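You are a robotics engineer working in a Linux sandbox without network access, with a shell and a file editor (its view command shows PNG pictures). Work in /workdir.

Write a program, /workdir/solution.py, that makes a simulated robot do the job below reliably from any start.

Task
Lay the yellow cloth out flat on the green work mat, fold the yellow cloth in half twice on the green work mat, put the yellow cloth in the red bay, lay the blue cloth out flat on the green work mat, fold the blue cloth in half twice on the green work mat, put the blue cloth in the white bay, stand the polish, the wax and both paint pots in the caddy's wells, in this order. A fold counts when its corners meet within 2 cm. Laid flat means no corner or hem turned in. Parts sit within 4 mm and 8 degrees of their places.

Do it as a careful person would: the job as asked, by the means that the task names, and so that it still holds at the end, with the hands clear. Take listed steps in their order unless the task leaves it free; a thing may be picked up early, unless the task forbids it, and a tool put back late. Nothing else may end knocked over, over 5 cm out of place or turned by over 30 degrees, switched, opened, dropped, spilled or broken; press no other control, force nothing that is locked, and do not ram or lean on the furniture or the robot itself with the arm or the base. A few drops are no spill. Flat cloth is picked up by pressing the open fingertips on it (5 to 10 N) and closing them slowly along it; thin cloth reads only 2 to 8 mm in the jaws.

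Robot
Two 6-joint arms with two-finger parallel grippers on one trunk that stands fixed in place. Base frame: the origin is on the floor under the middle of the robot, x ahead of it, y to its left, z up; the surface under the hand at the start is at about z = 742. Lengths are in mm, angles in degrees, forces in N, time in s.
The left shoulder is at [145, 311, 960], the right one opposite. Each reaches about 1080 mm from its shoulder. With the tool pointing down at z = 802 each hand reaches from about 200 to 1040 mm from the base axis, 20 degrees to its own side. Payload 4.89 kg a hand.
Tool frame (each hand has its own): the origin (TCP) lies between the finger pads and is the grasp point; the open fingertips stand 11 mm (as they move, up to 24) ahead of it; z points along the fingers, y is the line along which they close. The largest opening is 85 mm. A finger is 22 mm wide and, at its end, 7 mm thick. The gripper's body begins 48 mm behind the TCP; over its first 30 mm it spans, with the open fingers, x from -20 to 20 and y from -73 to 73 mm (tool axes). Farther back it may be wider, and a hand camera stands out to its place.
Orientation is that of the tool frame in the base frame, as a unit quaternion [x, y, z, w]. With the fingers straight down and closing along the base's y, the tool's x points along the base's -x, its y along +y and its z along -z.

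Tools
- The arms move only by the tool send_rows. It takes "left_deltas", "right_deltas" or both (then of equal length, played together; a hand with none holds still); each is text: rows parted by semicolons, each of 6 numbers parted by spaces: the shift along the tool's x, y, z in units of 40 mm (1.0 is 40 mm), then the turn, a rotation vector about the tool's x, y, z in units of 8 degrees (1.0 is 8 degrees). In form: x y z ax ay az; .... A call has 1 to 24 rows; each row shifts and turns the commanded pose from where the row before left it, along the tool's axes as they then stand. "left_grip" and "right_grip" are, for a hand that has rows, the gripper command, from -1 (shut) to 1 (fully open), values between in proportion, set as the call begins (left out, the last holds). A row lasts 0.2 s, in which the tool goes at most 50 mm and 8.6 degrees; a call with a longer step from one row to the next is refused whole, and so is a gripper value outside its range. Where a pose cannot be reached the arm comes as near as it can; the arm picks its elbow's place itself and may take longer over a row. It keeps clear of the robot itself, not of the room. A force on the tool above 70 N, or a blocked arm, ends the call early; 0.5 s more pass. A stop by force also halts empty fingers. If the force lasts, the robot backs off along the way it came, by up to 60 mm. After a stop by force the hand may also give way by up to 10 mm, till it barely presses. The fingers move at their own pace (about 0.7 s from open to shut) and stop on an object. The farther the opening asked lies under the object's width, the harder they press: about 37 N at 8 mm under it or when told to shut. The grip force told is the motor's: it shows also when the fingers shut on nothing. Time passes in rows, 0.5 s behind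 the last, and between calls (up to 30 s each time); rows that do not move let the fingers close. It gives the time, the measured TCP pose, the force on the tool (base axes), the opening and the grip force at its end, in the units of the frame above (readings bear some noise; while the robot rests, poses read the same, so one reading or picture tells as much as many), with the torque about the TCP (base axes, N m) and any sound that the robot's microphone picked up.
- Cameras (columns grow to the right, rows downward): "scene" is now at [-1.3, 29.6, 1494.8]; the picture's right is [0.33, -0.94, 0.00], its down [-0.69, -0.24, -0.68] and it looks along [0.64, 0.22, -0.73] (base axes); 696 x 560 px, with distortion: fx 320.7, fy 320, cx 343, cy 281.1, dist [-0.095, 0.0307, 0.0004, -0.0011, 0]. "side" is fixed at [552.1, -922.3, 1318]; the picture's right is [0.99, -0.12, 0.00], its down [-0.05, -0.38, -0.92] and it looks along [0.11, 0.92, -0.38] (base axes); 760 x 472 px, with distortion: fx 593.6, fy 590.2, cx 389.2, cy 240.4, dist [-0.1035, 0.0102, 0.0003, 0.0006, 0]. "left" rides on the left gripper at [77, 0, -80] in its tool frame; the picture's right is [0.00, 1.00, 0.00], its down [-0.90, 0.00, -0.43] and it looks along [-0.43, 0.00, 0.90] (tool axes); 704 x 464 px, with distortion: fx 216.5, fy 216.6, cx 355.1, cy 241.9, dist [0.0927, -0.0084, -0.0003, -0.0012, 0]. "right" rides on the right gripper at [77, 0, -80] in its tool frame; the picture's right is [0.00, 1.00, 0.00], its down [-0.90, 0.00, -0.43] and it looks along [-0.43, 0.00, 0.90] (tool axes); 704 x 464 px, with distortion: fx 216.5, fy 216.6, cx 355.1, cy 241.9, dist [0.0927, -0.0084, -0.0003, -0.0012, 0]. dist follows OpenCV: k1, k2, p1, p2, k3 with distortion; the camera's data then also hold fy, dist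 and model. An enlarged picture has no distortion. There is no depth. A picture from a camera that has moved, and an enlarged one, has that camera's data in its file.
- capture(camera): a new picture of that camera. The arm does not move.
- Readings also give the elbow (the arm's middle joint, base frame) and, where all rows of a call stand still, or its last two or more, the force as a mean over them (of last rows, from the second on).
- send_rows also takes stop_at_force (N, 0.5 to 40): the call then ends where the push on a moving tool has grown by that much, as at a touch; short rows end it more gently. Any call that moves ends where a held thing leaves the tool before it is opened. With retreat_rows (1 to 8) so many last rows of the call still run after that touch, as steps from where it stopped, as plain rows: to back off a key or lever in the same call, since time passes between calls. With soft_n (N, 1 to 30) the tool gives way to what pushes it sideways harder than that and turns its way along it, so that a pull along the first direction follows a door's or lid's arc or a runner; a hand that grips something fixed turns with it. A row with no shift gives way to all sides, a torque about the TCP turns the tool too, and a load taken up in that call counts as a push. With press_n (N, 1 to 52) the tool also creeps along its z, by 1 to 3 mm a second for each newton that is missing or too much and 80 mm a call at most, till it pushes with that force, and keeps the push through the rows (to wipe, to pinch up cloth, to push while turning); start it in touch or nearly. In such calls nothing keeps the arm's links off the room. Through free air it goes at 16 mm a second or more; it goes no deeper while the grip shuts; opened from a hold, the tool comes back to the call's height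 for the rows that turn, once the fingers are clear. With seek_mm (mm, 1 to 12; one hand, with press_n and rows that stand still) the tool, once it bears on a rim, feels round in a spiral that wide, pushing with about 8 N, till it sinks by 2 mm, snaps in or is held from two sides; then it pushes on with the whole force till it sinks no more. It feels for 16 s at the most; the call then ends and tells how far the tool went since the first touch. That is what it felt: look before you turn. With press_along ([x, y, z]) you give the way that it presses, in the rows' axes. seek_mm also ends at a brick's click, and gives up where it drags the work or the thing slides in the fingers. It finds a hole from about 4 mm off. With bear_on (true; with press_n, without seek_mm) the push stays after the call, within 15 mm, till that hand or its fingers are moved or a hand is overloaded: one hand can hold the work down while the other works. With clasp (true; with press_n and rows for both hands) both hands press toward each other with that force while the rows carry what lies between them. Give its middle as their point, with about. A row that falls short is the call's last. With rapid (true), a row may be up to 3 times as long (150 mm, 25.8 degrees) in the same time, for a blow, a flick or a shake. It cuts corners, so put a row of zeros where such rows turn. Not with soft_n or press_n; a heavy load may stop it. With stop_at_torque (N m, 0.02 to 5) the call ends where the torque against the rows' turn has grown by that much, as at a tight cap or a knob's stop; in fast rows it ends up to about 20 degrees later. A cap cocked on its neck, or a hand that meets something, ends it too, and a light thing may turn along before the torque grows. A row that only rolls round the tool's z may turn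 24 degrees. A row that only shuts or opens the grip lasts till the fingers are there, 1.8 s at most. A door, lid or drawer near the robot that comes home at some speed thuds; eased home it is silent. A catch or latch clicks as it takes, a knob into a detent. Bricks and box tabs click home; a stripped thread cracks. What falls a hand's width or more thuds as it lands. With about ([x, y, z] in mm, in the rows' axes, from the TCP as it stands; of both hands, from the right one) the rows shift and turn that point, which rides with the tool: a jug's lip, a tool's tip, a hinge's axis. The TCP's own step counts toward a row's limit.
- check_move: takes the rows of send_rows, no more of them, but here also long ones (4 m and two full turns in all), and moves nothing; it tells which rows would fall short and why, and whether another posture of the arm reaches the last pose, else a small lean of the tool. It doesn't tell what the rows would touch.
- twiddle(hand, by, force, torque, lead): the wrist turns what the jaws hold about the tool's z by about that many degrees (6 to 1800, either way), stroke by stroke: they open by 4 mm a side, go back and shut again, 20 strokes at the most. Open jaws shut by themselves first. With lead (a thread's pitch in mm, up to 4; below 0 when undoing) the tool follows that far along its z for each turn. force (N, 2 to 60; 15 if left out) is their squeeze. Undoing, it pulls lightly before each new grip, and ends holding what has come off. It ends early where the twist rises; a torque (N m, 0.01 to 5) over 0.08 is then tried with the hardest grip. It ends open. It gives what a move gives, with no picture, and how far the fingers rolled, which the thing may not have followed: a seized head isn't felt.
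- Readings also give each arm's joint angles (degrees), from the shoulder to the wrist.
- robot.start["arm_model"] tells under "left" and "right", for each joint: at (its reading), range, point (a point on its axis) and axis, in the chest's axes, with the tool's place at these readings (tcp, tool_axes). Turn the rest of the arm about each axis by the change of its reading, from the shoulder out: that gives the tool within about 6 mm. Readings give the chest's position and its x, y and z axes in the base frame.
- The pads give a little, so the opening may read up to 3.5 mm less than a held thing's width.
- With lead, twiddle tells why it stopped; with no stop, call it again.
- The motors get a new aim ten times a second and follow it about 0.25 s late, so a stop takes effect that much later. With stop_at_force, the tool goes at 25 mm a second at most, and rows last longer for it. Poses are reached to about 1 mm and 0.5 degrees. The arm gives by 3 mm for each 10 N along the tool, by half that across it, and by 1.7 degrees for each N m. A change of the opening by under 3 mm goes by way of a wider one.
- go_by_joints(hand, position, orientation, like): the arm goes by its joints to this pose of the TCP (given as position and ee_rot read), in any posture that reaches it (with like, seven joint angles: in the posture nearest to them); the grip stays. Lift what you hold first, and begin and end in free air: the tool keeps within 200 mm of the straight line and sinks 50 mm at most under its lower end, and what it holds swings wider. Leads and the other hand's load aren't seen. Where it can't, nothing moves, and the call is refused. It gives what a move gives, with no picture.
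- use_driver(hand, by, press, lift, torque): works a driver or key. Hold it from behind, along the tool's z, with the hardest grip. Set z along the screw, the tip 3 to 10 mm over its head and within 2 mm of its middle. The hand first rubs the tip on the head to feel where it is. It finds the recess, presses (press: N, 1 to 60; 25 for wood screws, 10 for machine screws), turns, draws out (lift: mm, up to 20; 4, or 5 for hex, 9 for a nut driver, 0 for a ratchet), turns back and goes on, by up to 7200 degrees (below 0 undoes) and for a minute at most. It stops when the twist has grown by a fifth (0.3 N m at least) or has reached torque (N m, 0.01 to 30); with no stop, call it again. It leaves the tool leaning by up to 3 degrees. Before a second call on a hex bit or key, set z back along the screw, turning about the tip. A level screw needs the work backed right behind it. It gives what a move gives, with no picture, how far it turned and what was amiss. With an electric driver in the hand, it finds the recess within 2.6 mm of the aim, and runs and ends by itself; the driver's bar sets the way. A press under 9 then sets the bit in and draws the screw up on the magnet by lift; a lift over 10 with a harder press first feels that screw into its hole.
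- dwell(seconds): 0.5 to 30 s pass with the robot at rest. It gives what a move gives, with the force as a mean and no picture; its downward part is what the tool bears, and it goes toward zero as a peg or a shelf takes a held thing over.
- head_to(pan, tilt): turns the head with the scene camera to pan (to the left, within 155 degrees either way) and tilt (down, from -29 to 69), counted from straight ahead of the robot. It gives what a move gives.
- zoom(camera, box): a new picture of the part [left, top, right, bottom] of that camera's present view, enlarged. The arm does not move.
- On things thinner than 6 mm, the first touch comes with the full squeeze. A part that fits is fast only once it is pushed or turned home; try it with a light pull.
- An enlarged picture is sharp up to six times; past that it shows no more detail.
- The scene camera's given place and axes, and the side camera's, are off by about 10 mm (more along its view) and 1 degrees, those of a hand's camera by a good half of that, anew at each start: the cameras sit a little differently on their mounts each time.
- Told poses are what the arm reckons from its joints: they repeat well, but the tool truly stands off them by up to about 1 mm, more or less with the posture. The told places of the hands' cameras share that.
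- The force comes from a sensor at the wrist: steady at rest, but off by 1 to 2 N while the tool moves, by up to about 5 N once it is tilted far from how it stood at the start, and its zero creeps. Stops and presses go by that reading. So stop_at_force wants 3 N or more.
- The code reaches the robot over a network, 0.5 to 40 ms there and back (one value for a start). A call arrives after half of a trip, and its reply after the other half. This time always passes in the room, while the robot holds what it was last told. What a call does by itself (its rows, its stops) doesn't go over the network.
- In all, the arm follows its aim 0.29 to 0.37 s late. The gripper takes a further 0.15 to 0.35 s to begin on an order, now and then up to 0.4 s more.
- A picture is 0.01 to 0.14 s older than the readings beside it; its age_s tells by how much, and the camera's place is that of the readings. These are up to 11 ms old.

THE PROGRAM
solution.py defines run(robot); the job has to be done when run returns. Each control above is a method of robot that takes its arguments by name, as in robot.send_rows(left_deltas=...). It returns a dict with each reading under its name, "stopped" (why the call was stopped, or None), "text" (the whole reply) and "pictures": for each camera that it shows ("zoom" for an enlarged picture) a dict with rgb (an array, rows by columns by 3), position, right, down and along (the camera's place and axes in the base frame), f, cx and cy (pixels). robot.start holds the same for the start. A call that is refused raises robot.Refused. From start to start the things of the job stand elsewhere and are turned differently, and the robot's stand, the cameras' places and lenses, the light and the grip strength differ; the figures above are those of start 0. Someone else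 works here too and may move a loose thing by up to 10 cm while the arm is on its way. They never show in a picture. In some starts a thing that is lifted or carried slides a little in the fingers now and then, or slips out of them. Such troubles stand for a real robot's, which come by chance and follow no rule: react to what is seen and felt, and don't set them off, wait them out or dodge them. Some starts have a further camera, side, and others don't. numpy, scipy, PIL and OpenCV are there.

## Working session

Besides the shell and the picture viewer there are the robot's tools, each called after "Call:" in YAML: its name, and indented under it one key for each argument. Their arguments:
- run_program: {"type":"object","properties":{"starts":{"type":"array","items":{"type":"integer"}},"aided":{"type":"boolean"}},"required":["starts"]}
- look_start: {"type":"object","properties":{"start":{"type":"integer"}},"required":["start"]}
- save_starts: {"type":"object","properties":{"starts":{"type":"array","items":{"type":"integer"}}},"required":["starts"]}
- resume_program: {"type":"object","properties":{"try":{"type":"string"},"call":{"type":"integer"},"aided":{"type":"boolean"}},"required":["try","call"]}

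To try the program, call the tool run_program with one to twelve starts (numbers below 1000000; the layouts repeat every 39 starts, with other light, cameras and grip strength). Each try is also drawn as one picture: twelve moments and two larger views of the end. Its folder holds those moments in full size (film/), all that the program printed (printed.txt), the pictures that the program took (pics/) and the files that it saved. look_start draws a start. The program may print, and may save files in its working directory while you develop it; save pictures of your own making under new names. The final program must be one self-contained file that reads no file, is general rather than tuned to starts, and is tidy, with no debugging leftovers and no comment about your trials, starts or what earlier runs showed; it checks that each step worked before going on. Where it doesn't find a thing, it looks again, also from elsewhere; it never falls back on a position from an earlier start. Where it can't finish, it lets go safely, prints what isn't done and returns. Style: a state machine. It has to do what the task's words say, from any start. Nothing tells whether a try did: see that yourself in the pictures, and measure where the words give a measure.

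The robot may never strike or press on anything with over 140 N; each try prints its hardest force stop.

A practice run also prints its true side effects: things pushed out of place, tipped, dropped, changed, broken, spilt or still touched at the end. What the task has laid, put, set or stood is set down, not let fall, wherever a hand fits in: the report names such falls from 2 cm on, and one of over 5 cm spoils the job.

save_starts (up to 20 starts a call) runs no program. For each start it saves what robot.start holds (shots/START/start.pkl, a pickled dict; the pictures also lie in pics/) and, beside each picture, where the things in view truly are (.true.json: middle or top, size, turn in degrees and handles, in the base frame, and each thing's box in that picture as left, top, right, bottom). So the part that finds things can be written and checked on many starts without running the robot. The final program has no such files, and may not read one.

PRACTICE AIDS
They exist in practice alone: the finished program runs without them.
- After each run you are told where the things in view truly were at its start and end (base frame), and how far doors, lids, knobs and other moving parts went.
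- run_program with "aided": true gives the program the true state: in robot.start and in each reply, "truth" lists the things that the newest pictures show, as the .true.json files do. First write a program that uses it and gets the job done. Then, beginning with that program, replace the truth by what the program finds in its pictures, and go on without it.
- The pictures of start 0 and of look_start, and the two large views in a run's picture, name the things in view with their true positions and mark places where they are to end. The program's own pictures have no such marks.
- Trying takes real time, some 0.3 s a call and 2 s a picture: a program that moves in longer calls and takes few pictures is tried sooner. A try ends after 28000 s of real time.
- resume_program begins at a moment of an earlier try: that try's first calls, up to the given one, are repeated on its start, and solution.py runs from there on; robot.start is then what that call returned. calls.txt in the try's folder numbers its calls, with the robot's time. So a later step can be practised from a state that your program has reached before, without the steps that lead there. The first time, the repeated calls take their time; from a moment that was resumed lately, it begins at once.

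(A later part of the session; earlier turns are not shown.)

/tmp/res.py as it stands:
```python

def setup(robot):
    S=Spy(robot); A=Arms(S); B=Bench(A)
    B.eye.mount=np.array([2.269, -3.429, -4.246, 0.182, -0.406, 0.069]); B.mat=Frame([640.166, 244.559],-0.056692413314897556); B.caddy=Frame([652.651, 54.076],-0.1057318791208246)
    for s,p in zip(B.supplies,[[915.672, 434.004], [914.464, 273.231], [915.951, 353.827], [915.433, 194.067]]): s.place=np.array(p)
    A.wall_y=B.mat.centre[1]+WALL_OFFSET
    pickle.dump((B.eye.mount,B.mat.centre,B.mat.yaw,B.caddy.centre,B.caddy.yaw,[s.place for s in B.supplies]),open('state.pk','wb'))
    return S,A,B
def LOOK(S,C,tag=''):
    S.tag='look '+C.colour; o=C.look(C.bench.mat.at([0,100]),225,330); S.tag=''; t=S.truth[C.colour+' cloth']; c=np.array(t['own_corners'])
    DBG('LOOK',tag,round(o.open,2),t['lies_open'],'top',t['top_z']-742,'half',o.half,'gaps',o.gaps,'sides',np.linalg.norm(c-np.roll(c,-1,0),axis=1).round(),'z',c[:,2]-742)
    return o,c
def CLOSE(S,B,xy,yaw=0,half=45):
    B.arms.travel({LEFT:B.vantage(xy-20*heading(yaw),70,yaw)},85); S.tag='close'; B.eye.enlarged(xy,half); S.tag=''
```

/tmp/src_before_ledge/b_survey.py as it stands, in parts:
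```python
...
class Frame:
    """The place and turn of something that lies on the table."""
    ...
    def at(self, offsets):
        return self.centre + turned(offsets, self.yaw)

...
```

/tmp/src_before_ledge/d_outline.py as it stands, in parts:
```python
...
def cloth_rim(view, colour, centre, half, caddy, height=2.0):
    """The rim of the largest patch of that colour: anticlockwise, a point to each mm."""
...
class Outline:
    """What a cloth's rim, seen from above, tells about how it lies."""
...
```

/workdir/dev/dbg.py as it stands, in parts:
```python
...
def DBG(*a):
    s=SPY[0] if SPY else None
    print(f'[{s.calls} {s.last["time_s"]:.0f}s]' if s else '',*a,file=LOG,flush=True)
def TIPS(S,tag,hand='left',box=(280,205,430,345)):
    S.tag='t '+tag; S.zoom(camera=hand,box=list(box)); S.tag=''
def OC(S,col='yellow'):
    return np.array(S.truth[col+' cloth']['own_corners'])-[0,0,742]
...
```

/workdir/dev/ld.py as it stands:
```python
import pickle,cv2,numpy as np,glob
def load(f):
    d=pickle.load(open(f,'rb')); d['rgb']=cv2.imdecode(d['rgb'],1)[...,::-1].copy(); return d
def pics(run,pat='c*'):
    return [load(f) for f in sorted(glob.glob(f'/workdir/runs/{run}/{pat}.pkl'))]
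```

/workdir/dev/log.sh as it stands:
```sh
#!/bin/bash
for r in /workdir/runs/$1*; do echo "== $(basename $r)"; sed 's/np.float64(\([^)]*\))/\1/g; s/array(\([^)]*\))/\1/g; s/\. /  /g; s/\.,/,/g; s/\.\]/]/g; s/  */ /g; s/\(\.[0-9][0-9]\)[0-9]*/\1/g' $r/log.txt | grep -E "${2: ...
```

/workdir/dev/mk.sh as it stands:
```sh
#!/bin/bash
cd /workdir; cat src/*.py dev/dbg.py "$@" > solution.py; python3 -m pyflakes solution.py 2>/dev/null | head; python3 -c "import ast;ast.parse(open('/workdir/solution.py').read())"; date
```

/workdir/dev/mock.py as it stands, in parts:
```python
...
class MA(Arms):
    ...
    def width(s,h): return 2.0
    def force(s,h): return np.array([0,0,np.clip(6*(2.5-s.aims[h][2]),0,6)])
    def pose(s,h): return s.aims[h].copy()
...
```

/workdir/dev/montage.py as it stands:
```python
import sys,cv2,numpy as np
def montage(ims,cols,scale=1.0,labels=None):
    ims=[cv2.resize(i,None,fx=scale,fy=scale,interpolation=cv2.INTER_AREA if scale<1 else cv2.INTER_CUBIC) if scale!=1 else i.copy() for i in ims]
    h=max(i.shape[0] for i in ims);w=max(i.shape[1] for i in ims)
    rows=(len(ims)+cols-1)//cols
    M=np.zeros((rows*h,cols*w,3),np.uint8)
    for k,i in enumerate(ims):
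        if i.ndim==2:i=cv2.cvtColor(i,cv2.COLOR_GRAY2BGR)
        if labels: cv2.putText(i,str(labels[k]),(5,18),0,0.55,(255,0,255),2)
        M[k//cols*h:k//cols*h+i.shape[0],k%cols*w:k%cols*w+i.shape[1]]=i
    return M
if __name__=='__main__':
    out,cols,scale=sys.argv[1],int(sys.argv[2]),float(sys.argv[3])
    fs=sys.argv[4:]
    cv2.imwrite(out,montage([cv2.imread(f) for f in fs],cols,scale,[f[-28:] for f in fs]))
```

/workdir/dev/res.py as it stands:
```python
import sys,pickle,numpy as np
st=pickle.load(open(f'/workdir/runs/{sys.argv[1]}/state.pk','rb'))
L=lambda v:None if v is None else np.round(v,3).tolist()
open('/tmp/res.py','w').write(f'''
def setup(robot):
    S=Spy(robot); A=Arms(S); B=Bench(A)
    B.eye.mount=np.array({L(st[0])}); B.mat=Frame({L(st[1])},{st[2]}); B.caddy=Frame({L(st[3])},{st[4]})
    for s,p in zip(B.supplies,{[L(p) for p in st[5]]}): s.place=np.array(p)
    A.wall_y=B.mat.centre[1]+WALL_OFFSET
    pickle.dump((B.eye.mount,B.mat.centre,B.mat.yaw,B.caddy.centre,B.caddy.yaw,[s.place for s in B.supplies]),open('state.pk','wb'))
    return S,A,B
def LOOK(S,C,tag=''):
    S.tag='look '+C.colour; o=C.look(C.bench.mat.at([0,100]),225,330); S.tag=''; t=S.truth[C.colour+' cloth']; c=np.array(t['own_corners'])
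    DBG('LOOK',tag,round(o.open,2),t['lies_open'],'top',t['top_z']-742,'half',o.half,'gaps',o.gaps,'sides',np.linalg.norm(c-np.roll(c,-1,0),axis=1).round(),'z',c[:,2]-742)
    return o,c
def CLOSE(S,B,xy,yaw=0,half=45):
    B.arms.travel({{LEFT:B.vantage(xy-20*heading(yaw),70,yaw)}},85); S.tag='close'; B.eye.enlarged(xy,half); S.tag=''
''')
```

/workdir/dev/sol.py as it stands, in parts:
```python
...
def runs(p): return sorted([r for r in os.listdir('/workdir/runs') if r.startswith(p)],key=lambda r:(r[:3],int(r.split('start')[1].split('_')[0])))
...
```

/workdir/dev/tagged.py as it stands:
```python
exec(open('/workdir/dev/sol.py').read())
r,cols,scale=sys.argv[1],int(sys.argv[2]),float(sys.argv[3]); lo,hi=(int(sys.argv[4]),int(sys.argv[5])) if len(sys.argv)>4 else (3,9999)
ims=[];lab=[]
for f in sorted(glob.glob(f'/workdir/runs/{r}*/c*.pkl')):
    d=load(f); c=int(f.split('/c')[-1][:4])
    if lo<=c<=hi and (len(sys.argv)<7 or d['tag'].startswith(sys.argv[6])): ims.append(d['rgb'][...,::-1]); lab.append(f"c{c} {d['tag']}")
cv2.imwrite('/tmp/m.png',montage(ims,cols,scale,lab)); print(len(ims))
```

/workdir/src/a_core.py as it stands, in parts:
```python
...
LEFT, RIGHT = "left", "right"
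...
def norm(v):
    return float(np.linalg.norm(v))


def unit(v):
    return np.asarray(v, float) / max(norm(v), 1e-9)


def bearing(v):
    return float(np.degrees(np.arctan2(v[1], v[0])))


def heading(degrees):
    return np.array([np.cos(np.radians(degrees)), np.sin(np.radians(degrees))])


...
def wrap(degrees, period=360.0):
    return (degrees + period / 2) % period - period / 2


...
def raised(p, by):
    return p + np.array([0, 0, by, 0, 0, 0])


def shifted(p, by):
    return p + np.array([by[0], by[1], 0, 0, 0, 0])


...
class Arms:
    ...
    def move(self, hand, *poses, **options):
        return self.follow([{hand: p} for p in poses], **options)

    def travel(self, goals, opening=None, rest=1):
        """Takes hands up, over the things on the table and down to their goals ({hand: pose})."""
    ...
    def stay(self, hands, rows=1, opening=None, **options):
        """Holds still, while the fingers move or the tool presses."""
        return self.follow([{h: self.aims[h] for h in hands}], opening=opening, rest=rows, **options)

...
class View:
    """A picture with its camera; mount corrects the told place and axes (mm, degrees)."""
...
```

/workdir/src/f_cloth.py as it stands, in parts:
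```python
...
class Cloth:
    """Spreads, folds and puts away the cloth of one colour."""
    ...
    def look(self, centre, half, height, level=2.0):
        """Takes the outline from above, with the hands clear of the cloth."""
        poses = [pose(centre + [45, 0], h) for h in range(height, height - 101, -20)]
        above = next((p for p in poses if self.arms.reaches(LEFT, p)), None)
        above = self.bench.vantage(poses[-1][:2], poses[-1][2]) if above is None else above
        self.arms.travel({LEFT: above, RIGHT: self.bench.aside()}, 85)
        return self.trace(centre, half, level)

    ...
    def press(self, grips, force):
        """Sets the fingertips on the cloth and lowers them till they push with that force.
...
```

```bash
cd /workdir && cat > dev/seq.py <<'EOF'
import sys,glob,re
for r in sorted(glob.glob(f'/workdir/runs/{sys.argv[1]}*'),key=lambda r:int(r.split('start')[1])):
    out=[]
    for l in open(r+'/log.txt'):
        m=re.search(r'\] ([YB]) inspect > (\w+) ([\d.]+)(?: \[([^\]]*)\] \[([^\]]*)\])?',l)
        if m:
            g=max(map(float,m[5].split())) if m[5] else None
            out.append(f"{int(float(m[3])*100)}{'' if g is None else '/%d'%g}{m[2][0] if m[1]=='Y' else m[2][0].upper()}")
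    print(r.split('_')[-1],' '.join(out[:60]))
EOF
python3 dev/seq.py 052; tail -3 runs/052_start17/log.txt | cut -c1-200;  tail -4 runs/052_start17/trace.txt | cut -c1-200; dev/log.sh 052_start1/ drawn | head -20
```

```text
start0 23t 31s 54s 52s 54s 50s 50s 57s 49s 49s 46s 45s 42s 42s 52s 96/32d 98/35d 98/35d 98/35s 85/26s 80s 80s 83s 86/26s 86/26s 86/26s 86/26s 85/26s 85s 82s 81s 83s 82s 79s
start1 21t 44s 60s 99/16s 101/16d 93/22d 95/24d 95/21s 100/18d 100/21d 95/23d 95/23s 100/22d 101/20d 94/16s 102/20d 102/15d 102/15d 102/15s 101/24d 97/17d 97/17d 97/17s 101/19d 101/15d 95/17s 100/22d 100/22d 100/22d 100/22s 100/20d 95/20d 96/17d 96/16s 93/16s 91/14s 101/16d 102/17d 102/16d 103/17s 93/12s 91/11s 97/15d 97/12d 98/12d 98/12s 93/14s 101/18d
start3 31t 51s 46s 35s 92/5s 101/12d 101/14d 102/14d 102/15s 102/16d 94/16s 96/20d 98/16d 95/16d 96/17s 99/18d 100/15d 100/10d 100/10s 102/9d 102/8d 97/11d 97/11s 100/17d 97/16d 96/16d 96/16s 101/14d 101/13d 101/8d 101/7f 53s 61s 100/24d 101/17d 101/18d 101/18s 101/20d 102/14d 96/15d 96/15s 100/13d 100/13d 100/13d 96/14s 100/13d 100/14d 100/14d 100/15s 101/17d 102/14d
start5 28t 33t 47s 54s 96/8s 90/1s 93/12s 92/12s 101/15d 102/4f 52s 42s 51s 95/14s 100/12d 96/12d 95/14d 95/10s 101/11d 101/7f 52s 45s 87/23s 101/12d 101/9d 102/7f 53s 43s 97/9s 102/8d 105/8f 28s 66s 63s 101/12d 101/8f
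start7 28t 54s 80s 102/12d 102/8f 27T 45S 84S 98/28D 98/28D 98/28D 98/28S 98/29D 98/29D 98/29D 98/29S 101/17D 97/12D 97/12D 96/12S 102/9D 101/10D 101/10D 101/9S 102/18D 98/15D 98/13D 98/14S 96/7S 99/9S 102/14D 95/11D 96/9D 97/14S 100/23D 101/13D 101/11D 102/10S 103/15D 104/8F
start9 21t 47s 100/29d 102/16d 102/15d 102/13s 102/16d 104/15d 96/17d 96/18s 102/17d 97/16d 97/14d 97/15s 98/21d 98/21d 98/20d 98/21s 100/19d 96/20d 96/18d 92/19s 100/20d 96/22d 96/22d 96/22s 100/22d 96/24d 96/16d 96/15s 101/19d 102/15d 97/16d 95/17s 101/14d 97/16d 97/16d 97/16s 101/18d 102/12d 96/14d 97/14s 101/18d 102/13d 102/12d 102/12s 102/14d 102/13d 102/13d 102/14s 102/14d 103/12d 103/12d 103/12s 102/19d 93/24d 93/25d 94/25s 100/19d 97/21d
start10 22t 41s 51s 97/36d 100/13d 101/6f 34T 38S 49S 50S 50S 49S 51S 51S 79S 91/16S 102/16D 95/18D 93/23D 93/26S 98/21D 98/22D 98/22D 98/22S 52S 71S 71S 75S 99/18D 100/20D 100/20D 100/20S 100/19D 101/22D 101/24D 101/25S 102/22D 92/27D 93/20D 95/18S
start12 33t 60s 67s 100/36d 100/36d 100/36d 100/36s 103/19d 103/19d 103/19d 103/19s 102/23d 100/19d 97/17d 97/18s 102/19d 102/19d 102/19d 102/19s 101/19d 102/20d 101/20d 102/19s 103/17d 103/17d 103/17d 103/18s 103/18d 97/17d 97/16d 92/18s 102/15d 102/12d 102/13d 102/13s 101/17d 96/14d 96/14d 97/15s 103/15d 103/12d 103/11d 103/12s 103/17d 93/18d 94/16d 95/16s 103/13d 103/12d 103/12d 103/12s 103/12d 103/12d 103/12d 103/12s 103/12d 103/12d 103/12d 103/13s 103/14d
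start17 26t 44s 70s 101/13d 102/5f 50s 52s 61s 82s 90/6s 101/15d 102/5f 28s 35s 67s 69s 91/19s 89/18s 92/18s 91/19s 93/15s 98/26s 99/25d 101/23d 92/35d 93/36s
start22 21t 41s 42s 44s 51s 53s 54s 60s 101/17d 102/17d 102/18d 102/17s 101/15d 102/14d 103/4f 50s 42s 64s 98/13d 91/28d 94/23d 94/23s 100/19d 100/20d 100/20d 100/21s 101/20d 91/12s 101/6f 49s 49s 44s 66s 68s 100/9d 101/8d 92/9s 101/10d 102/6f
start31 31t 42s 57s 62s 95/17s 98/18d 98/19d 98/18d 98/19s 84s 85/17s 86/16s 85s 85s 82s 85/18s 86/17s 86/18s 85/17s 90/14s 88/14s 88/13s 86/15s 101/17d 96/12d 96/12d 96/12s 101/17d 101/8d 101/7f 38T
start37 28t 43s 83s 101/13d 101/5f 36T 38S 50S 90/17S 98/13D 98/15D 98/15D 98/14S 97/17D 95/22D 95/22D 95/23S 96/23D 92/19S 99/18D 99/18D 99/18D 99/19S 101/17D 102/15D 102/8F
[2418 3391s]    pull 193 -0.09500490230245084
[2420 3394s]    pull 193 0.8200032277074509
[2420 3394s]    drawn 190 193 0.8200032277074509 [2.5, 1.6]
2423 3404.2 l 3 [0. 0. 0.] {'left_grip': -0.2941176470588235, 'right_grip': -0.2941176470588235} -> [381.2 378.9   9.5] F [-0.8, 0.6, 0.3] m 0.47 w 30.4 
2423 3404.2 r 3 [0. 0. 0.] {'left_grip': -0.2941176470588235, 'right_grip': -0.2941176470588235} -> [379.1 171.    7.8] F [0.8, 1.0, 1.1] m 0.98 w 29.4 
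2424 3405.9 l 5 [ -8.4   4.2 -53.2] {} -> [376.6 390.7  60.8] F [-0.3, 0.6, -0.5] m - w 30.4 
2424 3405.9 r 5 [-10.2  -6.8 -51.8] {} -> [372.5 156.6  58.3] F [1.0, 0.7, 0.8] m - w 29.4 
== c0000_left.pkl
== c0000_right.pkl
== c0000_scene.pkl
== c0000_side.pkl
== c0001_left.pkl
== c0002_scene.pkl
== c0004_left.pkl
== c0006_left.pkl
== c0008_left.pkl
== c0010_left.pkl
== c0012_left.pkl
== c0014_zoom.pkl
== c0024_zoom.pkl
== c0026_zoom.pkl
== c0036_zoom.pkl
== c0038_zoom.pkl
== c0047_zoom.pkl
== c0049_zoom.pkl
== c0058_zoom.pkl
== c0060_zoom.pklsed: can't read /workdir/runs/052_start1/c0000_left.pkl/log.txt: Not a directory
sed: can't read /workdir/runs/052_start1/c0000_right.pkl/log.txt: Not a directory
sed: can't read /workdir/runs/052_start1/c0000_scene.pkl/log.txt: Not a directory
sed: can't read /workdir/runs/052_start1/c0000_side.pkl/log.txt: Not a directory
sed: can't read /workdir/runs/052_start1/c0001_left.pkl/log.txt: Not a directory
sed: can't read /workdir/runs/052_start1/c0002_scene.pkl/log.txt: Not a directory
sed: can't read /workdir/runs/052_start1/c0004_left.pkl/log.txt: Not a directory
sed: can't read /workdir/runs/052_start1/c0006_left.pkl/log.txt: Not a directory
sed: can't read /workdir/runs/052_start1/c0008_left.pkl/log.txt: Not a directory
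sed: can't read /workdir/runs/052_start1/c0010_left.pkl/log.txt: Not a directory
sed: can't read /workdir/runs/052_start1/c0012_left.pkl/log.txt: Not a directory
sed: can't read /workdir/runs/052_start1/c0014_zoom.pkl/log.txt: Not a directory
sed: can't read /workdir/runs/052_start1/c0024_zoom.pkl/log.txt: Not a directory
sed: can't read /workdir/runs/052_start1/c0026_zoom.pkl/log.txt: Not a directory
sed: can't read /workdir/runs/052_start1/c0036_zoom.pkl/log.txt: Not a directory
sed: can't read /workdir/runs/052_start1/c0038_zoom.pkl/log.txt: Not a directory
sed: can't read /workdir/runs/052_start1/c0047_zoom.pkl/log.txt: Not a directory
sed: can't read /workdir/runs/052_start1/c0049_zoom.pkl/log.txt: Not a directory
sed: can't read /workdir/runs/052_start1/c0058_zoom.pkl/log.txt: Not a directory
sed: can't read /workdir/runs/052_start1/c0060_zoom.pkl/log.txt: Not a directory
```

```bash
cd /workdir && cat dev/looks.py; rm -f /tmp/m.png; python3 dev/looks.py 052_start9 8 0.42
```

```text
exec(open('/workdir/dev/sol.py').read())
# usage: looks.py prefix cols scale [first last]
ims=[];lab=[]
cols,scale=int(sys.argv[2]),float(sys.argv[3]); lo,hi=(int(sys.argv[4]),int(sys.argv[5])) if len(sys.argv)>4 else (0,9999)
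for r in [r for p in sys.argv[1].split(',') for r in ([p] if os.path.isdir('/workdir/runs/'+p) else runs(p))]:
    st=pickle.load(open(f'/workdir/runs/{r}/state.pk','rb'))
    for f in sorted(glob.glob(f'/workdir/runs/{r}/c*zoom.pkl')):
        d=load(f); c=int(f[-13:-9])
        if not d['tag'].startswith('look') or not lo<=c<=hi: continue
        col='blue' if 'blue' in d['tag'] else 'yellow'; t=d['truth'].get(col+' cloth')
        T=d['truth'] if t else {'green work mat':{'top':list(st[1])},col+' cloth':{'own_corners':[]}}
        v=View(d,st[0]); ctr=t['centre'][:2] if t else v.ground(v.size/2)
        if not t:
            rim=cloth_rim(v,col,ctr,330,Frame(st[3],st[4]))
            if rim is not None: ctr=(rim.max(0)+rim.min(0))/2
        im,o=draw_outline(v,col,ctr,int(os.environ.get('HALF',190)),T,scale)
        ims.append(im); lab.append(f"s{r.split('start')[1]} c{c} {t['lies_open'] if t else ''} {o and o.open or 0:.2f}")
cv2.imwrite('/tmp/m.png',montage(ims,cols,1,lab)); print(len(ims))
86
```

View /tmp/m.png

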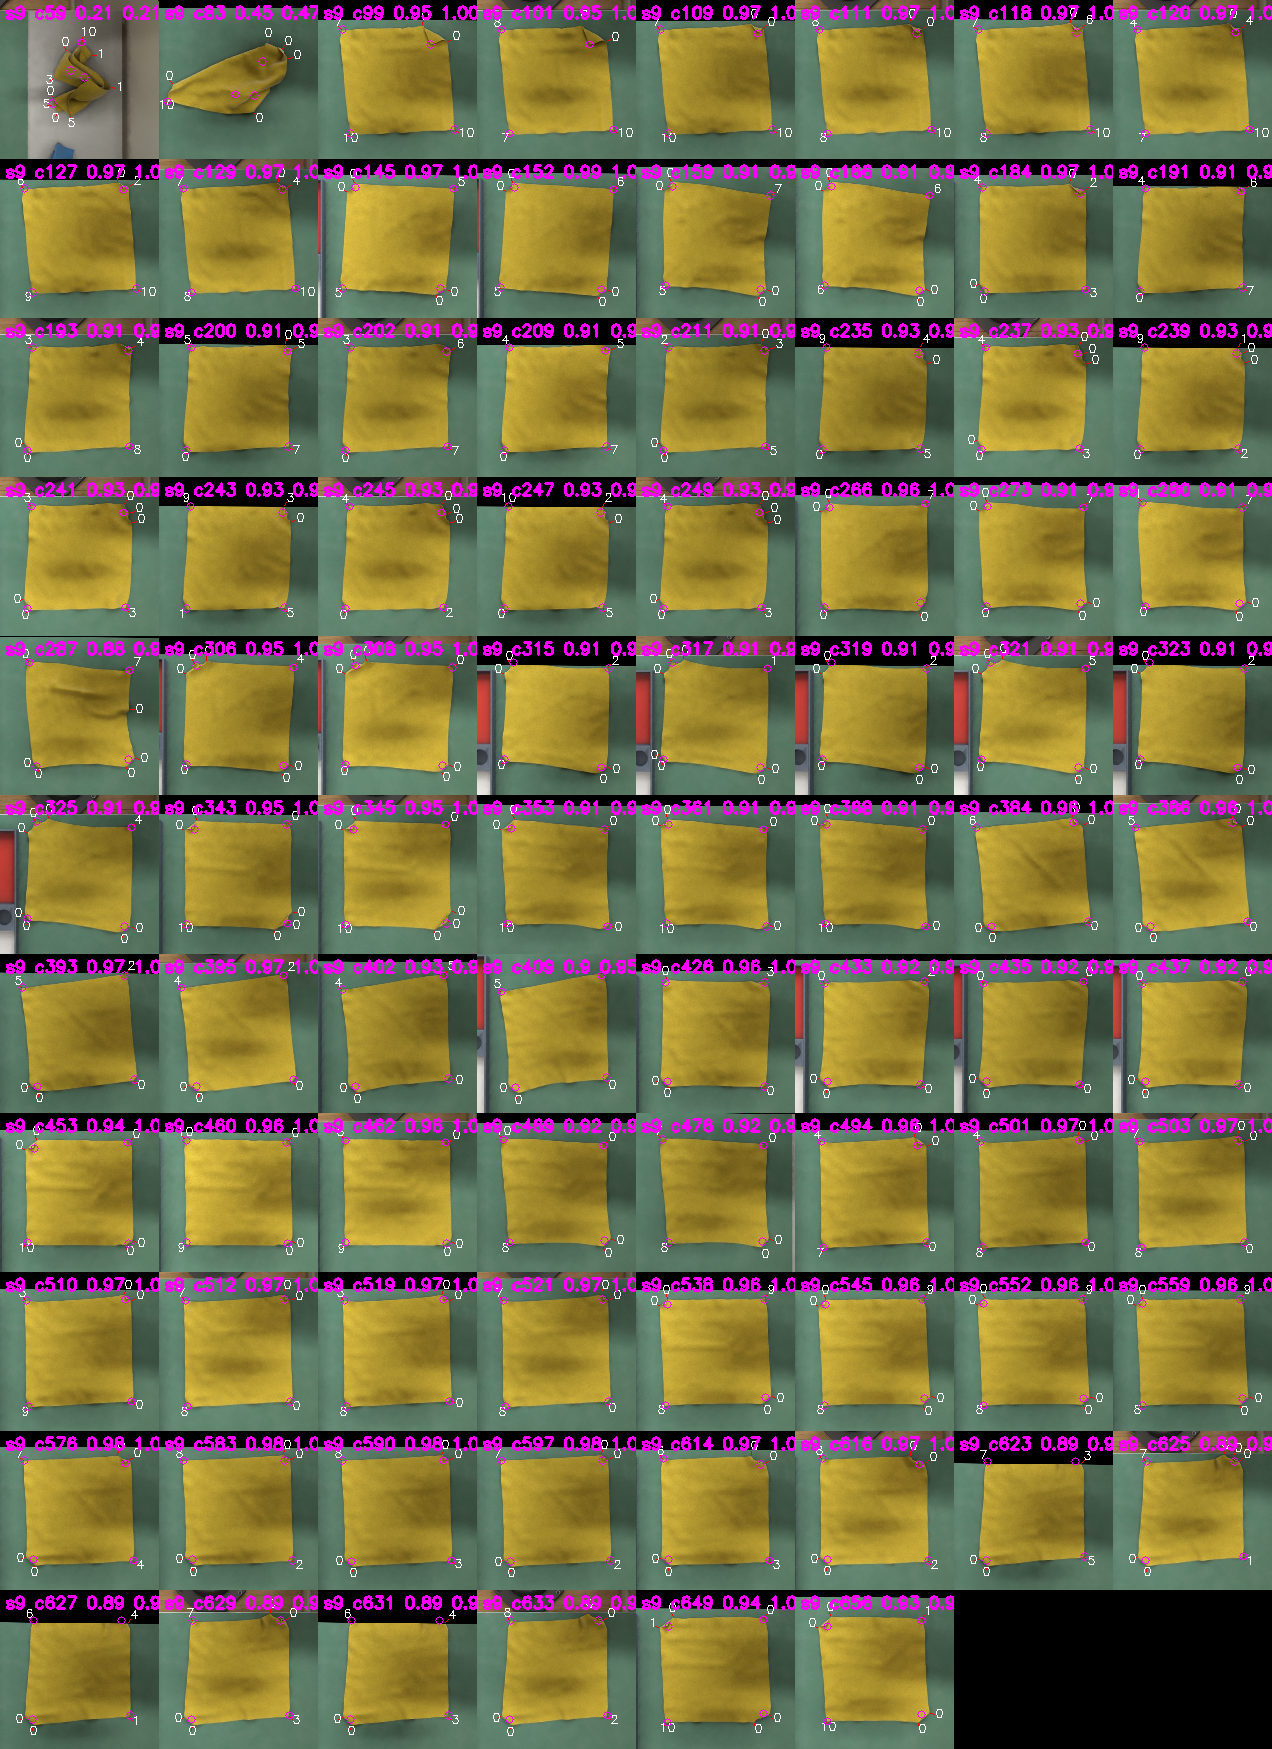

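```bash
cd /workdir && cat > dev/cstat.py <<'EOF'
exec(open('/workdir/dev/sol.py').read())
# per look: for each own corner: which outline corner, gap, true shortfall, z
for r in [r for p in sys.argv[1].split(',') for r in ([p] if os.path.isdir('/workdir/runs/'+p) else runs(p))]:
    st=pickle.load(open(f'/workdir/runs/{r}/state.pk','rb')); print('==',r); n=0
    act={int(l[1:].split()[0]):l.split('>')[1].split()[0] for l in open(f'/workdir/runs/{r}/log.txt') if 'inspect >' in l}
    for c,a in act.items():
        d=load(f'/workdir/runs/{r}/c{c:04d}_zoom.pkl'); col='blue' if 'blue' in d['tag'] else 'yellow'; t=d['truth'][col+' cloth']
        o=Outline(cloth_rim(View(d,st[0]),col,t['centre'][:2],260,Frame(st[3],st[4])))
        if o.open<.88: print(c,a,end='; '); continue
        C=np.array(t['own_corners'])-[0,0,742]; D=np.linalg.norm(C[:,None,:2]-o.corners,axis=-1); j=D.argmin(1)
        print(c,f'{o.open:.2f}',' | '.join(f"k{j[i]} g{o.gaps[j[i]]:.0f} d{D[i,j[i]]:.0f} z{C[i,2]:.0f}" for i in range(4)),a,o.gaps.argmax() if a=='dress' else '')
        n+=1
        if n>=int(sys.argv[2]): break
EOF
python3 dev/cstat.py 052_start9,052_start1,052_start3,052_start12 9; grep -E "^(11[1-9]|15[3-8]) " runs/052_start9/trace.txt | cut -c1-190
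```

```text
== 052_start9
59 trail; 83 spread; 101 1.00 k0 g8 d8 z1 | k3 g29 d58 z7 | k2 g2 d3 z5 | k1 g4 d4 z1 dress 3
111 1.02 k0 g8 d8 z1 | k3 g16 d31 z15 | k2 g3 d4 z5 | k1 g5 d4 z1 dress 3
120 1.02 k0 g8 d8 z1 | k3 g15 d29 z13 | k2 g3 d3 z5 | k1 g4 d3 z1 dress 3
129 1.02 k0 g8 d8 z1 | k3 g13 d23 z9 | k2 g2 d3 z5 | k1 g5 d4 z1 spread 
145 1.02 k1 g6 d6 z1 | k2 g16 d25 z1 | k3 g4 d2 z1 | k0 g14 d20 z10 dress 2
152 1.04 k1 g6 d6 z1 | k2 g16 d23 z1 | k3 g4 d2 z1 | k0 g14 d21 z10 dress 2
159 0.96 k1 g5 d4 z1 | k2 g18 d25 z1 | k3 g3 d2 z1 | k0 g16 d23 z10 dress 2
166 0.96 k1 g4 d3 z1 | k2 g18 d24 z1 | k3 g3 d3 z1 | k0 g16 d23 z10 spread 
184 1.02 k0 g8 d9 z7 | k3 g17 d30 z9 | k2 g3 d3 z4 | k1 g12 d12 z1 dress 3
== 052_start1
60 trail; 84 spread; 111 spread; 130 0.99 k1 g2 d2 z1 | k2 g10 d31 z1 | k3 g7 d14 z20 | k0 g16 d27 z7 spread 
148 1.01 k1 g2 d2 z1 | k2 g12 d20 z0 | k3 g5 d7 z5 | k0 g16 d21 z16 dress 0
157 0.93 k1 g2 d3 z1 | k2 g21 d27 z0 | k3 g3 d5 z6 | k0 g21 d24 z12 dress 0
165 0.95 k1 g3 d1 z1 | k2 g20 d40 z9 | k3 g4 d4 z5 | k0 g23 d29 z16 dress 0
173 0.95 k1 g3 d1 z1 | k2 g21 d40 z9 | k3 g3 d4 z5 | k0 g12 d15 z12 spread 
190 1.00 k1 g2 d1 z1 | k2 g17 d23 z0 | k3 g4 d5 z6 | k0 g17 d21 z11 dress 2
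197 1.00 k1 g2 d1 z1 | k2 g18 d23 z0 | k3 g4 d5 z6 | k0 g21 d21 z3 dress 0
207 0.95 k1 g3 d5 z1 | k2 g22 d29 z1 | k3 g3 d6 z6 | k0 g24 d24 z3 dress 0
211 0.95 k1 g3 d4 z1 | k2 g22 d29 z1 | k3 g3 d6 z6 | k0 g23 d23 z3 spread 
== 052_start3
58 trail; 73 spread; 93 spread; 119 spread; 139 0.92 k3 g0 d12 z4 | k2 g1 d6 z10 | k1 g1 d3 z1 | k0 g5 d19 z15 spread 
158 1.01 k2 g4 d4 z1 | k3 g2 d3 z1 | k0 g5 d8 z10 | k1 g12 d25 z1 dress 1
165 1.02 k2 g3 d3 z1 | k3 g2 d3 z1 | k0 g5 d8 z10 | k1 g14 d26 z1 dress 1
172 1.02 k2 g3 d3 z1 | k3 g3 d3 z1 | k0 g5 d8 z10 | k1 g16 d27 z1 dress 1
179 1.02 k2 g4 d3 z1 | k3 g3 d2 z1 | k0 g5 d8 z10 | k1 g15 d27 z1 spread 
201 1.02 k2 g3 d3 z1 | k3 g16 d18 z1 | k0 g4 d6 z10 | k1 g13 d16 z1 dress 3
210 0.94 k2 g0 d2 z1 | k3 g17 d26 z0 | k0 g3 d7 z10 | k1 g15 d19 z0 spread 
238 0.96 k2 g7 d6 z1 | k3 g16 d24 z1 | k0 g4 d7 z10 | k1 g20 d29 z1 dress 1
247 0.98 k2 g7 d6 z1 | k3 g16 d24 z0 | k0 g5 d7 z10 | k1 g16 d28 z1 dress 1
== 052_start12
61 trail; 76 spread; 99 spread; 117 1.00 k3 g8 d11 z12 | k2 g13 d22 z1 | k1 g1 d1 z1 | k0 g35 d54 z15 dress 0
119 1.00 k3 g8 d11 z12 | k2 g13 d22 z1 | k1 g1 d0 z1 | k0 g36 d55 z15 dress 0
121 1.00 k3 g8 d11 z12 | k2 g13 d22 z1 | k1 g1 d0 z1 | k0 g36 d55 z15 dress 0
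123 1.00 k3 g8 d11 z12 | k2 g13 d22 z1 | k1 g1 d0 z1 | k0 g35 d54 z15 spread 
139 1.03 k2 g5 d5 z1 | k3 g19 d36 z7 | k0 g11 d14 z12 | k1 g13 d17 z9 dress 3
141 1.03 k2 g5 d6 z1 | k3 g20 d36 z7 | k0 g10 d14 z12 | k1 g12 d16 z9 dress 3
143 1.03 k2 g5 d6 z1 | k3 g20 d36 z7 | k0 g10 d14 z12 | k1 g12 d16 z9 dress 3
145 1.03 k2 g5 d6 z1 | k3 g20 d36 z7 | k0 g10 d14 z12 | k1 g12 d16 z9 spread 
162 1.02 k3 g6 d10 z10 | k2 g17 d27 z1 | k1 g6 d6 z1 | k0 g23 d29 z19 dress 0
112 202.2 l 19 [106.2 -64.3 295. ] {'left_grip': -1.0, 'right_grip': -1.0} -> [488.4 227.4  35.4] F [0.0, -0.1, 0.9] m - w 0.0 
112 202.2 r 19 [-428.7   -9.8  277.6] {'left_grip': -1.0, 'right_grip': -1.0} -> [626.  100.4  11.5] F [1.4, 0.7, 0.3] m - w 0.0 
113 204.1 r 9 [ 6.8  0.  14.5] {'stop_at_force': 3} -> [626.  100.8   3.4] F [0.8, 0.2, 0.9] m - w 0.0 stopped in row 7 (right hand): the force on the tool changed
114 205.2 r 5 [3.6 0.4 6.8] {'stop_at_force': 3} -> [626.  100.8   3.4] F [1.0, 0.0, 1.5] m - w 0.0 stopped in row 3 (right hand): the force on the tool changed
115 210.4 l 23 [ -0.6 -43.5  28.9] {} -> [454.3 255.8   5.7] F [0.5, -0.5, 1.5] m - w 0.0 
116 211.8 l 5 [0. 0. 9.] {'stop_at_force': 3} -> [454.  255.4   2.2] F [0.4, -0.1, 1.4] m - w 0.0 stopped in row 4 (left hand): the force on the tool changed 
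117 216.5 l 20 [-148.8  141.2 -327.6] {'left_grip': 1.0, 'right_grip': 1.0} -> [685.  142.1 328.4] F [-0.3, 0.0, 0.0] m - w 84.7 
117 216.5 r 20 [ 419.8   32.4 -297.3] {'left_grip': 1.0, 'right_grip': 1.0} -> [ 430.2 -375.8  199.7] F [0.6, 1.5, -0.4] m - w 85.0 
119 218.0 l 3 [63.5  5.5  0. ] {'left_grip': 1.0, 'right_grip': 1.0} -> [622.  147.9 328.5] F [0.5, -0.5, -0.1] m - w 84.7 
119 218.0 r 3 [0. 0. 0.] {'left_grip': 1.0, 'right_grip': 1.0} -> [ 429.9 -375.8  199.8] F [1.0, 0.7, -0.4] m - w 85.0 
153 295.9 l 14 [ 16.7  46.1 295. ] {'left_grip': -1.0, 'right_grip': -1.0} -> [687.2 195.4  35.4] F [0.5, -0.2, 0.5] m - w 0.0 
153 295.9 r 14 [-373.    52.5  264.9] {'left_grip': -1.0, 'right_grip': -1.0} -> [548.9  67.2  12.3] F [1.1, 0.2, 1.1] m - w 0.0 
154 297.7 r 9 [ 6.8  0.  14.5] {'stop_at_force': 3} -> [548.8  66.9   3.4] F [1.6, -0.1, 1.6] m - w 0.0 stopped in row 7 (right hand): the force on the tool changed
155 298.8 r 5 [ 3.1 -0.4  7. ] {'stop_at_force': 3} -> [548.8  66.9   3.4] F [0.8, 0.1, 1.6] m - w 0.0 stopped in row 3 (right hand): the force on the tool changed
156 304.1 l 23 [-0.5 42.6 29.4] {} -> [720.1 223.4   6. ] F [0.2, -0.7, 0.7] m - w 0.0 
157 305.6 l 5 [0. 0. 9.] {'stop_at_force': 3} -> [720.3 223.5   1.7] F [0.5, -0.5, 1.3] m - w 0.0 stopped in row 5 (left hand): the force on the tool changed 
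158 309.2 l 15 [  -4.2  -85.  -328.1] {'left_grip': 1.0, 'right_grip': 1.0} -> [683.6 142.9 329.5] F [0.1, 0.2, 0.3] m - w 85.0 
158 309.2 r 15 [ 364.8  -24.8 -288.4] {'left_grip': 1.0, 'right_grip': 1.0} -> [ 429.3 -375.7  200.4] F [0.4, 1.5, -0.1] m - w 85.0 
```

```bash
cd /workdir && cat > dev/lib3.py <<'EOF'
def CS(S,ideal,tag,col='yellow'):
    c=OC(S,col); D=np.linalg.norm(c[:,:2]-ideal,axis=1); i=D.argmin(); DBG('   ',tag,'d',round(D[i],1),'z',c[i,2],(c[i,:2]-ideal).round())
def PEEK(S,A,k,inward,tag):
    yaw=wrap(bearing(inward)+90+20,180)-20
    A.move(LEFT,raised(A.aims[LEFT],25),pose(k+15*inward-35*heading(yaw),35,yaw),step=20); TIPS(S,tag,LEFT,(275,215,435,335)); CS(S,k,tag)
def ALL(S,C,tag):
    o=C.look(C.bench.mat.at([-20,90]),225,330); c=OC(S,C.colour); D=np.linalg.norm(c[:,None,:2]-o.corners,axis=-1); j=D.argmin(1)
    DBG(tag,f'{o.open:.2f}',' | '.join(f"k{j[i]} g{o.gaps[j[i]]:.0f} d{D[i,j[i]]:.0f} z{c[i,2]:.0f}" for i in range(4))); return o
EOF
cat > dev/e30.py <<'EOF'
def run(robot):
    S,A,B=setup(robot); C=Cloth(B,'yellow')
    o=ALL(S,C,'start'); K=o.corners.copy(); I=[unit(o.frame.centre-k) for k in K]
    k,inw=K[3],I[3]; yaw=wrap(bearing(inw)+90+20,180)-20
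    A.travel({LEFT:pose(k+45*inw,30,yaw)},0); PEEK(S,A,k,inw,'before')
    for T in (0.5,25):
        A.move(LEFT,pose(k+48*inw,30,yaw),pose(k+48*inw,4,yaw),step=12); A.move(LEFT,pose(k+12*inw,4,yaw),step=6)
        A.move(LEFT,pose(k+12*inw,0,yaw),step=1,stop_at_force=6); S.dwell(seconds=T); DBG(A.pose(LEFT)[2],A.force(LEFT)); TIPS(S,'held',LEFT); CS(S,k,'held')
        PEEK(S,A,k,inw,f'after {T}')
    for i,bite,turn,op in ((2,24,0,0),(1,30,90,0),(0,13,90,4)):
        k,inw=K[i],I[i]; g=pose(k+bite*inw,0,wrap(bearing(inw)+turn+20,180)-20)
        A.travel({LEFT:raised(g,40)},30); C.press({LEFT:g},5.5); A.stay([LEFT],opening=op); w=A.width(LEFT); TIPS(S,'shut',LEFT); CS(S,k,f'shut {w}')
        A.move(LEFT,raised(shifted(g,10*inw),55),step=15); S.dwell(seconds=10); TIPS(S,'up',LEFT); CS(S,k,'up')
        A.move(LEFT,raised(shifted(g,-4*inw),7),step=10); A.stay([LEFT],3,opening=30); PEEK(S,A,k,inw,f'bite {bite} turn {turn} op {op}')
    ALL(S,C,'end')
EOF
python3 dev/res.py 052_start9; dev/mk.sh /tmp/res.py dev/lib3.py dev/e30.py
```

```text
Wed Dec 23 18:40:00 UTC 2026
```

Call:
resume_program:
  try: "052_start9"
  call: 111
  aided: true

```text
start 9: the program ran to its end; ended at 345 s after 67 calls; force stops 0; side effects: none; picture: runs/053_start9/film.png
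truly, at the start (base frame, mm): yellow cloth middle [577.0, 478.0, 757.0], its own corners [[488.0, 483.0, 753.0], [555.0, 456.0, 741.0], [635.0, 413.0, 741.0], [572.0, 491.0, 784.0]], 21% lying open; green work mat top [640.0, 45.0, 742.0], turned -90.0 degrees; red bay top [539.0, -147.0, 746.0], turned -90.0 degrees; blue cloth middle [835.0, 431.0, 754.0], its own corners [[746.0, 468.0, 741.0], [803.0, 400.0, 741.0], [932.0, 356.0, 741.0], [829.0, 525.0, 744.0]], 35% lying open; white bay top [767.0, -147.0, 746.0], turned -90.0 degrees; polish bottle middle [751.0, -18.0, 786.0], turned -68.0 degrees; wax tin middle [745.0, 46.0, 760.0], turned 97.0 degrees; paint pot middle [694.0, 103.0, 762.0], turned 69.0 degrees; paint pot middle [756.0, 197.0, 762.0], turned -164.0 degrees; polishing caddy middle [653.0, -147.0, 752.0], turned -90.0 degrees; instruction sheet middle [535.0, -400.0, 750.0], its own corners [[423.0, -338.0, 750.0], [438.0, -485.0, 750.0], [647.0, -463.0, 750.0], [632.0, -316.0, 750.0]], 100% lying open
truly, at the end (base frame, mm): yellow cloth middle [575.0, 146.0, 744.0], its own corners [[459.0, 13.0, 743.0], [454.0, 255.0, 763.0], [694.0, 282.0, 743.0], [698.0, 45.0, 743.0]], 96% lying open; green work mat top [640.0, 45.0, 742.0], turned -90.0 degrees; red bay top [539.0, -147.0, 746.0], turned -90.0 degrees; blue cloth middle [835.0, 431.0, 754.0], its own corners [[746.0, 468.0, 741.0], [803.0, 400.0, 741.0], [932.0, 356.0, 741.0], [829.0, 525.0, 744.0]], 35% lying open; white bay top [767.0, -147.0, 746.0], turned -90.0 degrees; polish bottle middle [915.0, -4.0, 784.0], turned -68.0 degrees; wax tin middle [916.0, 76.0, 758.0], turned 97.0 degrees; paint pot middle [917.0, 156.0, 760.0], turned 70.0 degrees; paint pot middle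 [915.0, 236.0, 760.0], turned -164.0 degrees; instruction sheet middle [535.0, -400.0, 750.0], its own corners [[423.0, -338.0, 750.0], [438.0, -485.0, 750.0], [647.0, -463.0, 750.0], [632.0, -316.0, 750.0]], 100% lying open; polishing caddy middle [653.0, -147.0, 752.0], turned -90.0 degrees; parts scale tare button middle [729.0, -555.0, 769.0], slid to -0.0 (shut 0.0, open 2.0)
truly, parts that move: parts scale tare button slides from 0 (shut) to 2 (open) mm: -0 at the start, -0 to -0 on the way, -0 at the end; desk lamp switch slides from 0 (shut) to 2 (open) mm: -0 at the start, -0 to -0 on the way, -0 at the end
```

```bash
cd /workdir && dev/log.sh 053 . 250; rm -f /tmp/m.png && python3 dev/tagged.py 053 5 0.45 4 999
```

```text
== 053_start9
[3 199s] start 1.02 k0 g8 d8 z1 | k3 g15 d30 z15 | k2 g3 d3 z5 | k1 g4 d4 z1
[6 204s] before d 30.4 z 15.0 [ 27 -14]
[10 211s] 1.40 [ 0.7 -0.1 1 ]
[11 211s] held d 1.2 z 0.0 [-0 -1]
[13 213s] after 0.5 d 17.0 z 22.0 [15 -8]
[17 245s] 1.60 [0 0 1]
[18 245s] held d 5.6 z 13.0 [-4 4]
[20 246s] after 25 d 7.0 z 23.0 [ 7 -1]
[27 258s] shut 2.1 d 2.7 z 1.0 [-2 -2]
[30 270s] up d 14.0 z 54.0 [-10 -10]
[34 278s] bite 24 turn 0 op 0 d 2.0 z 2.0 [-2 -1]
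[43 293s] shut 2.1 d 31.5 z 1.0 [-17 26]
[46 305s] up d 40.4 z 55.0 [-24 32]
[50 311s] bite 30 turn 90 op 0 d 18.3 z 1.0 [-8 16]
[58 324s] shut 4.5 d 10.7 z 0.0 [6 9]
[61 337s] up d 2.8 z 1.0 [0 3]
[65 342s] bite 13 turn 90 op 4 d 2.8 z 1.0 [0 3]
[67 345s] end 1.01 k0 g10 d9 z1 | k3 g9 d16 z21 | k2 g1 d2 z1 | k1 g14 d16 z1
15
```

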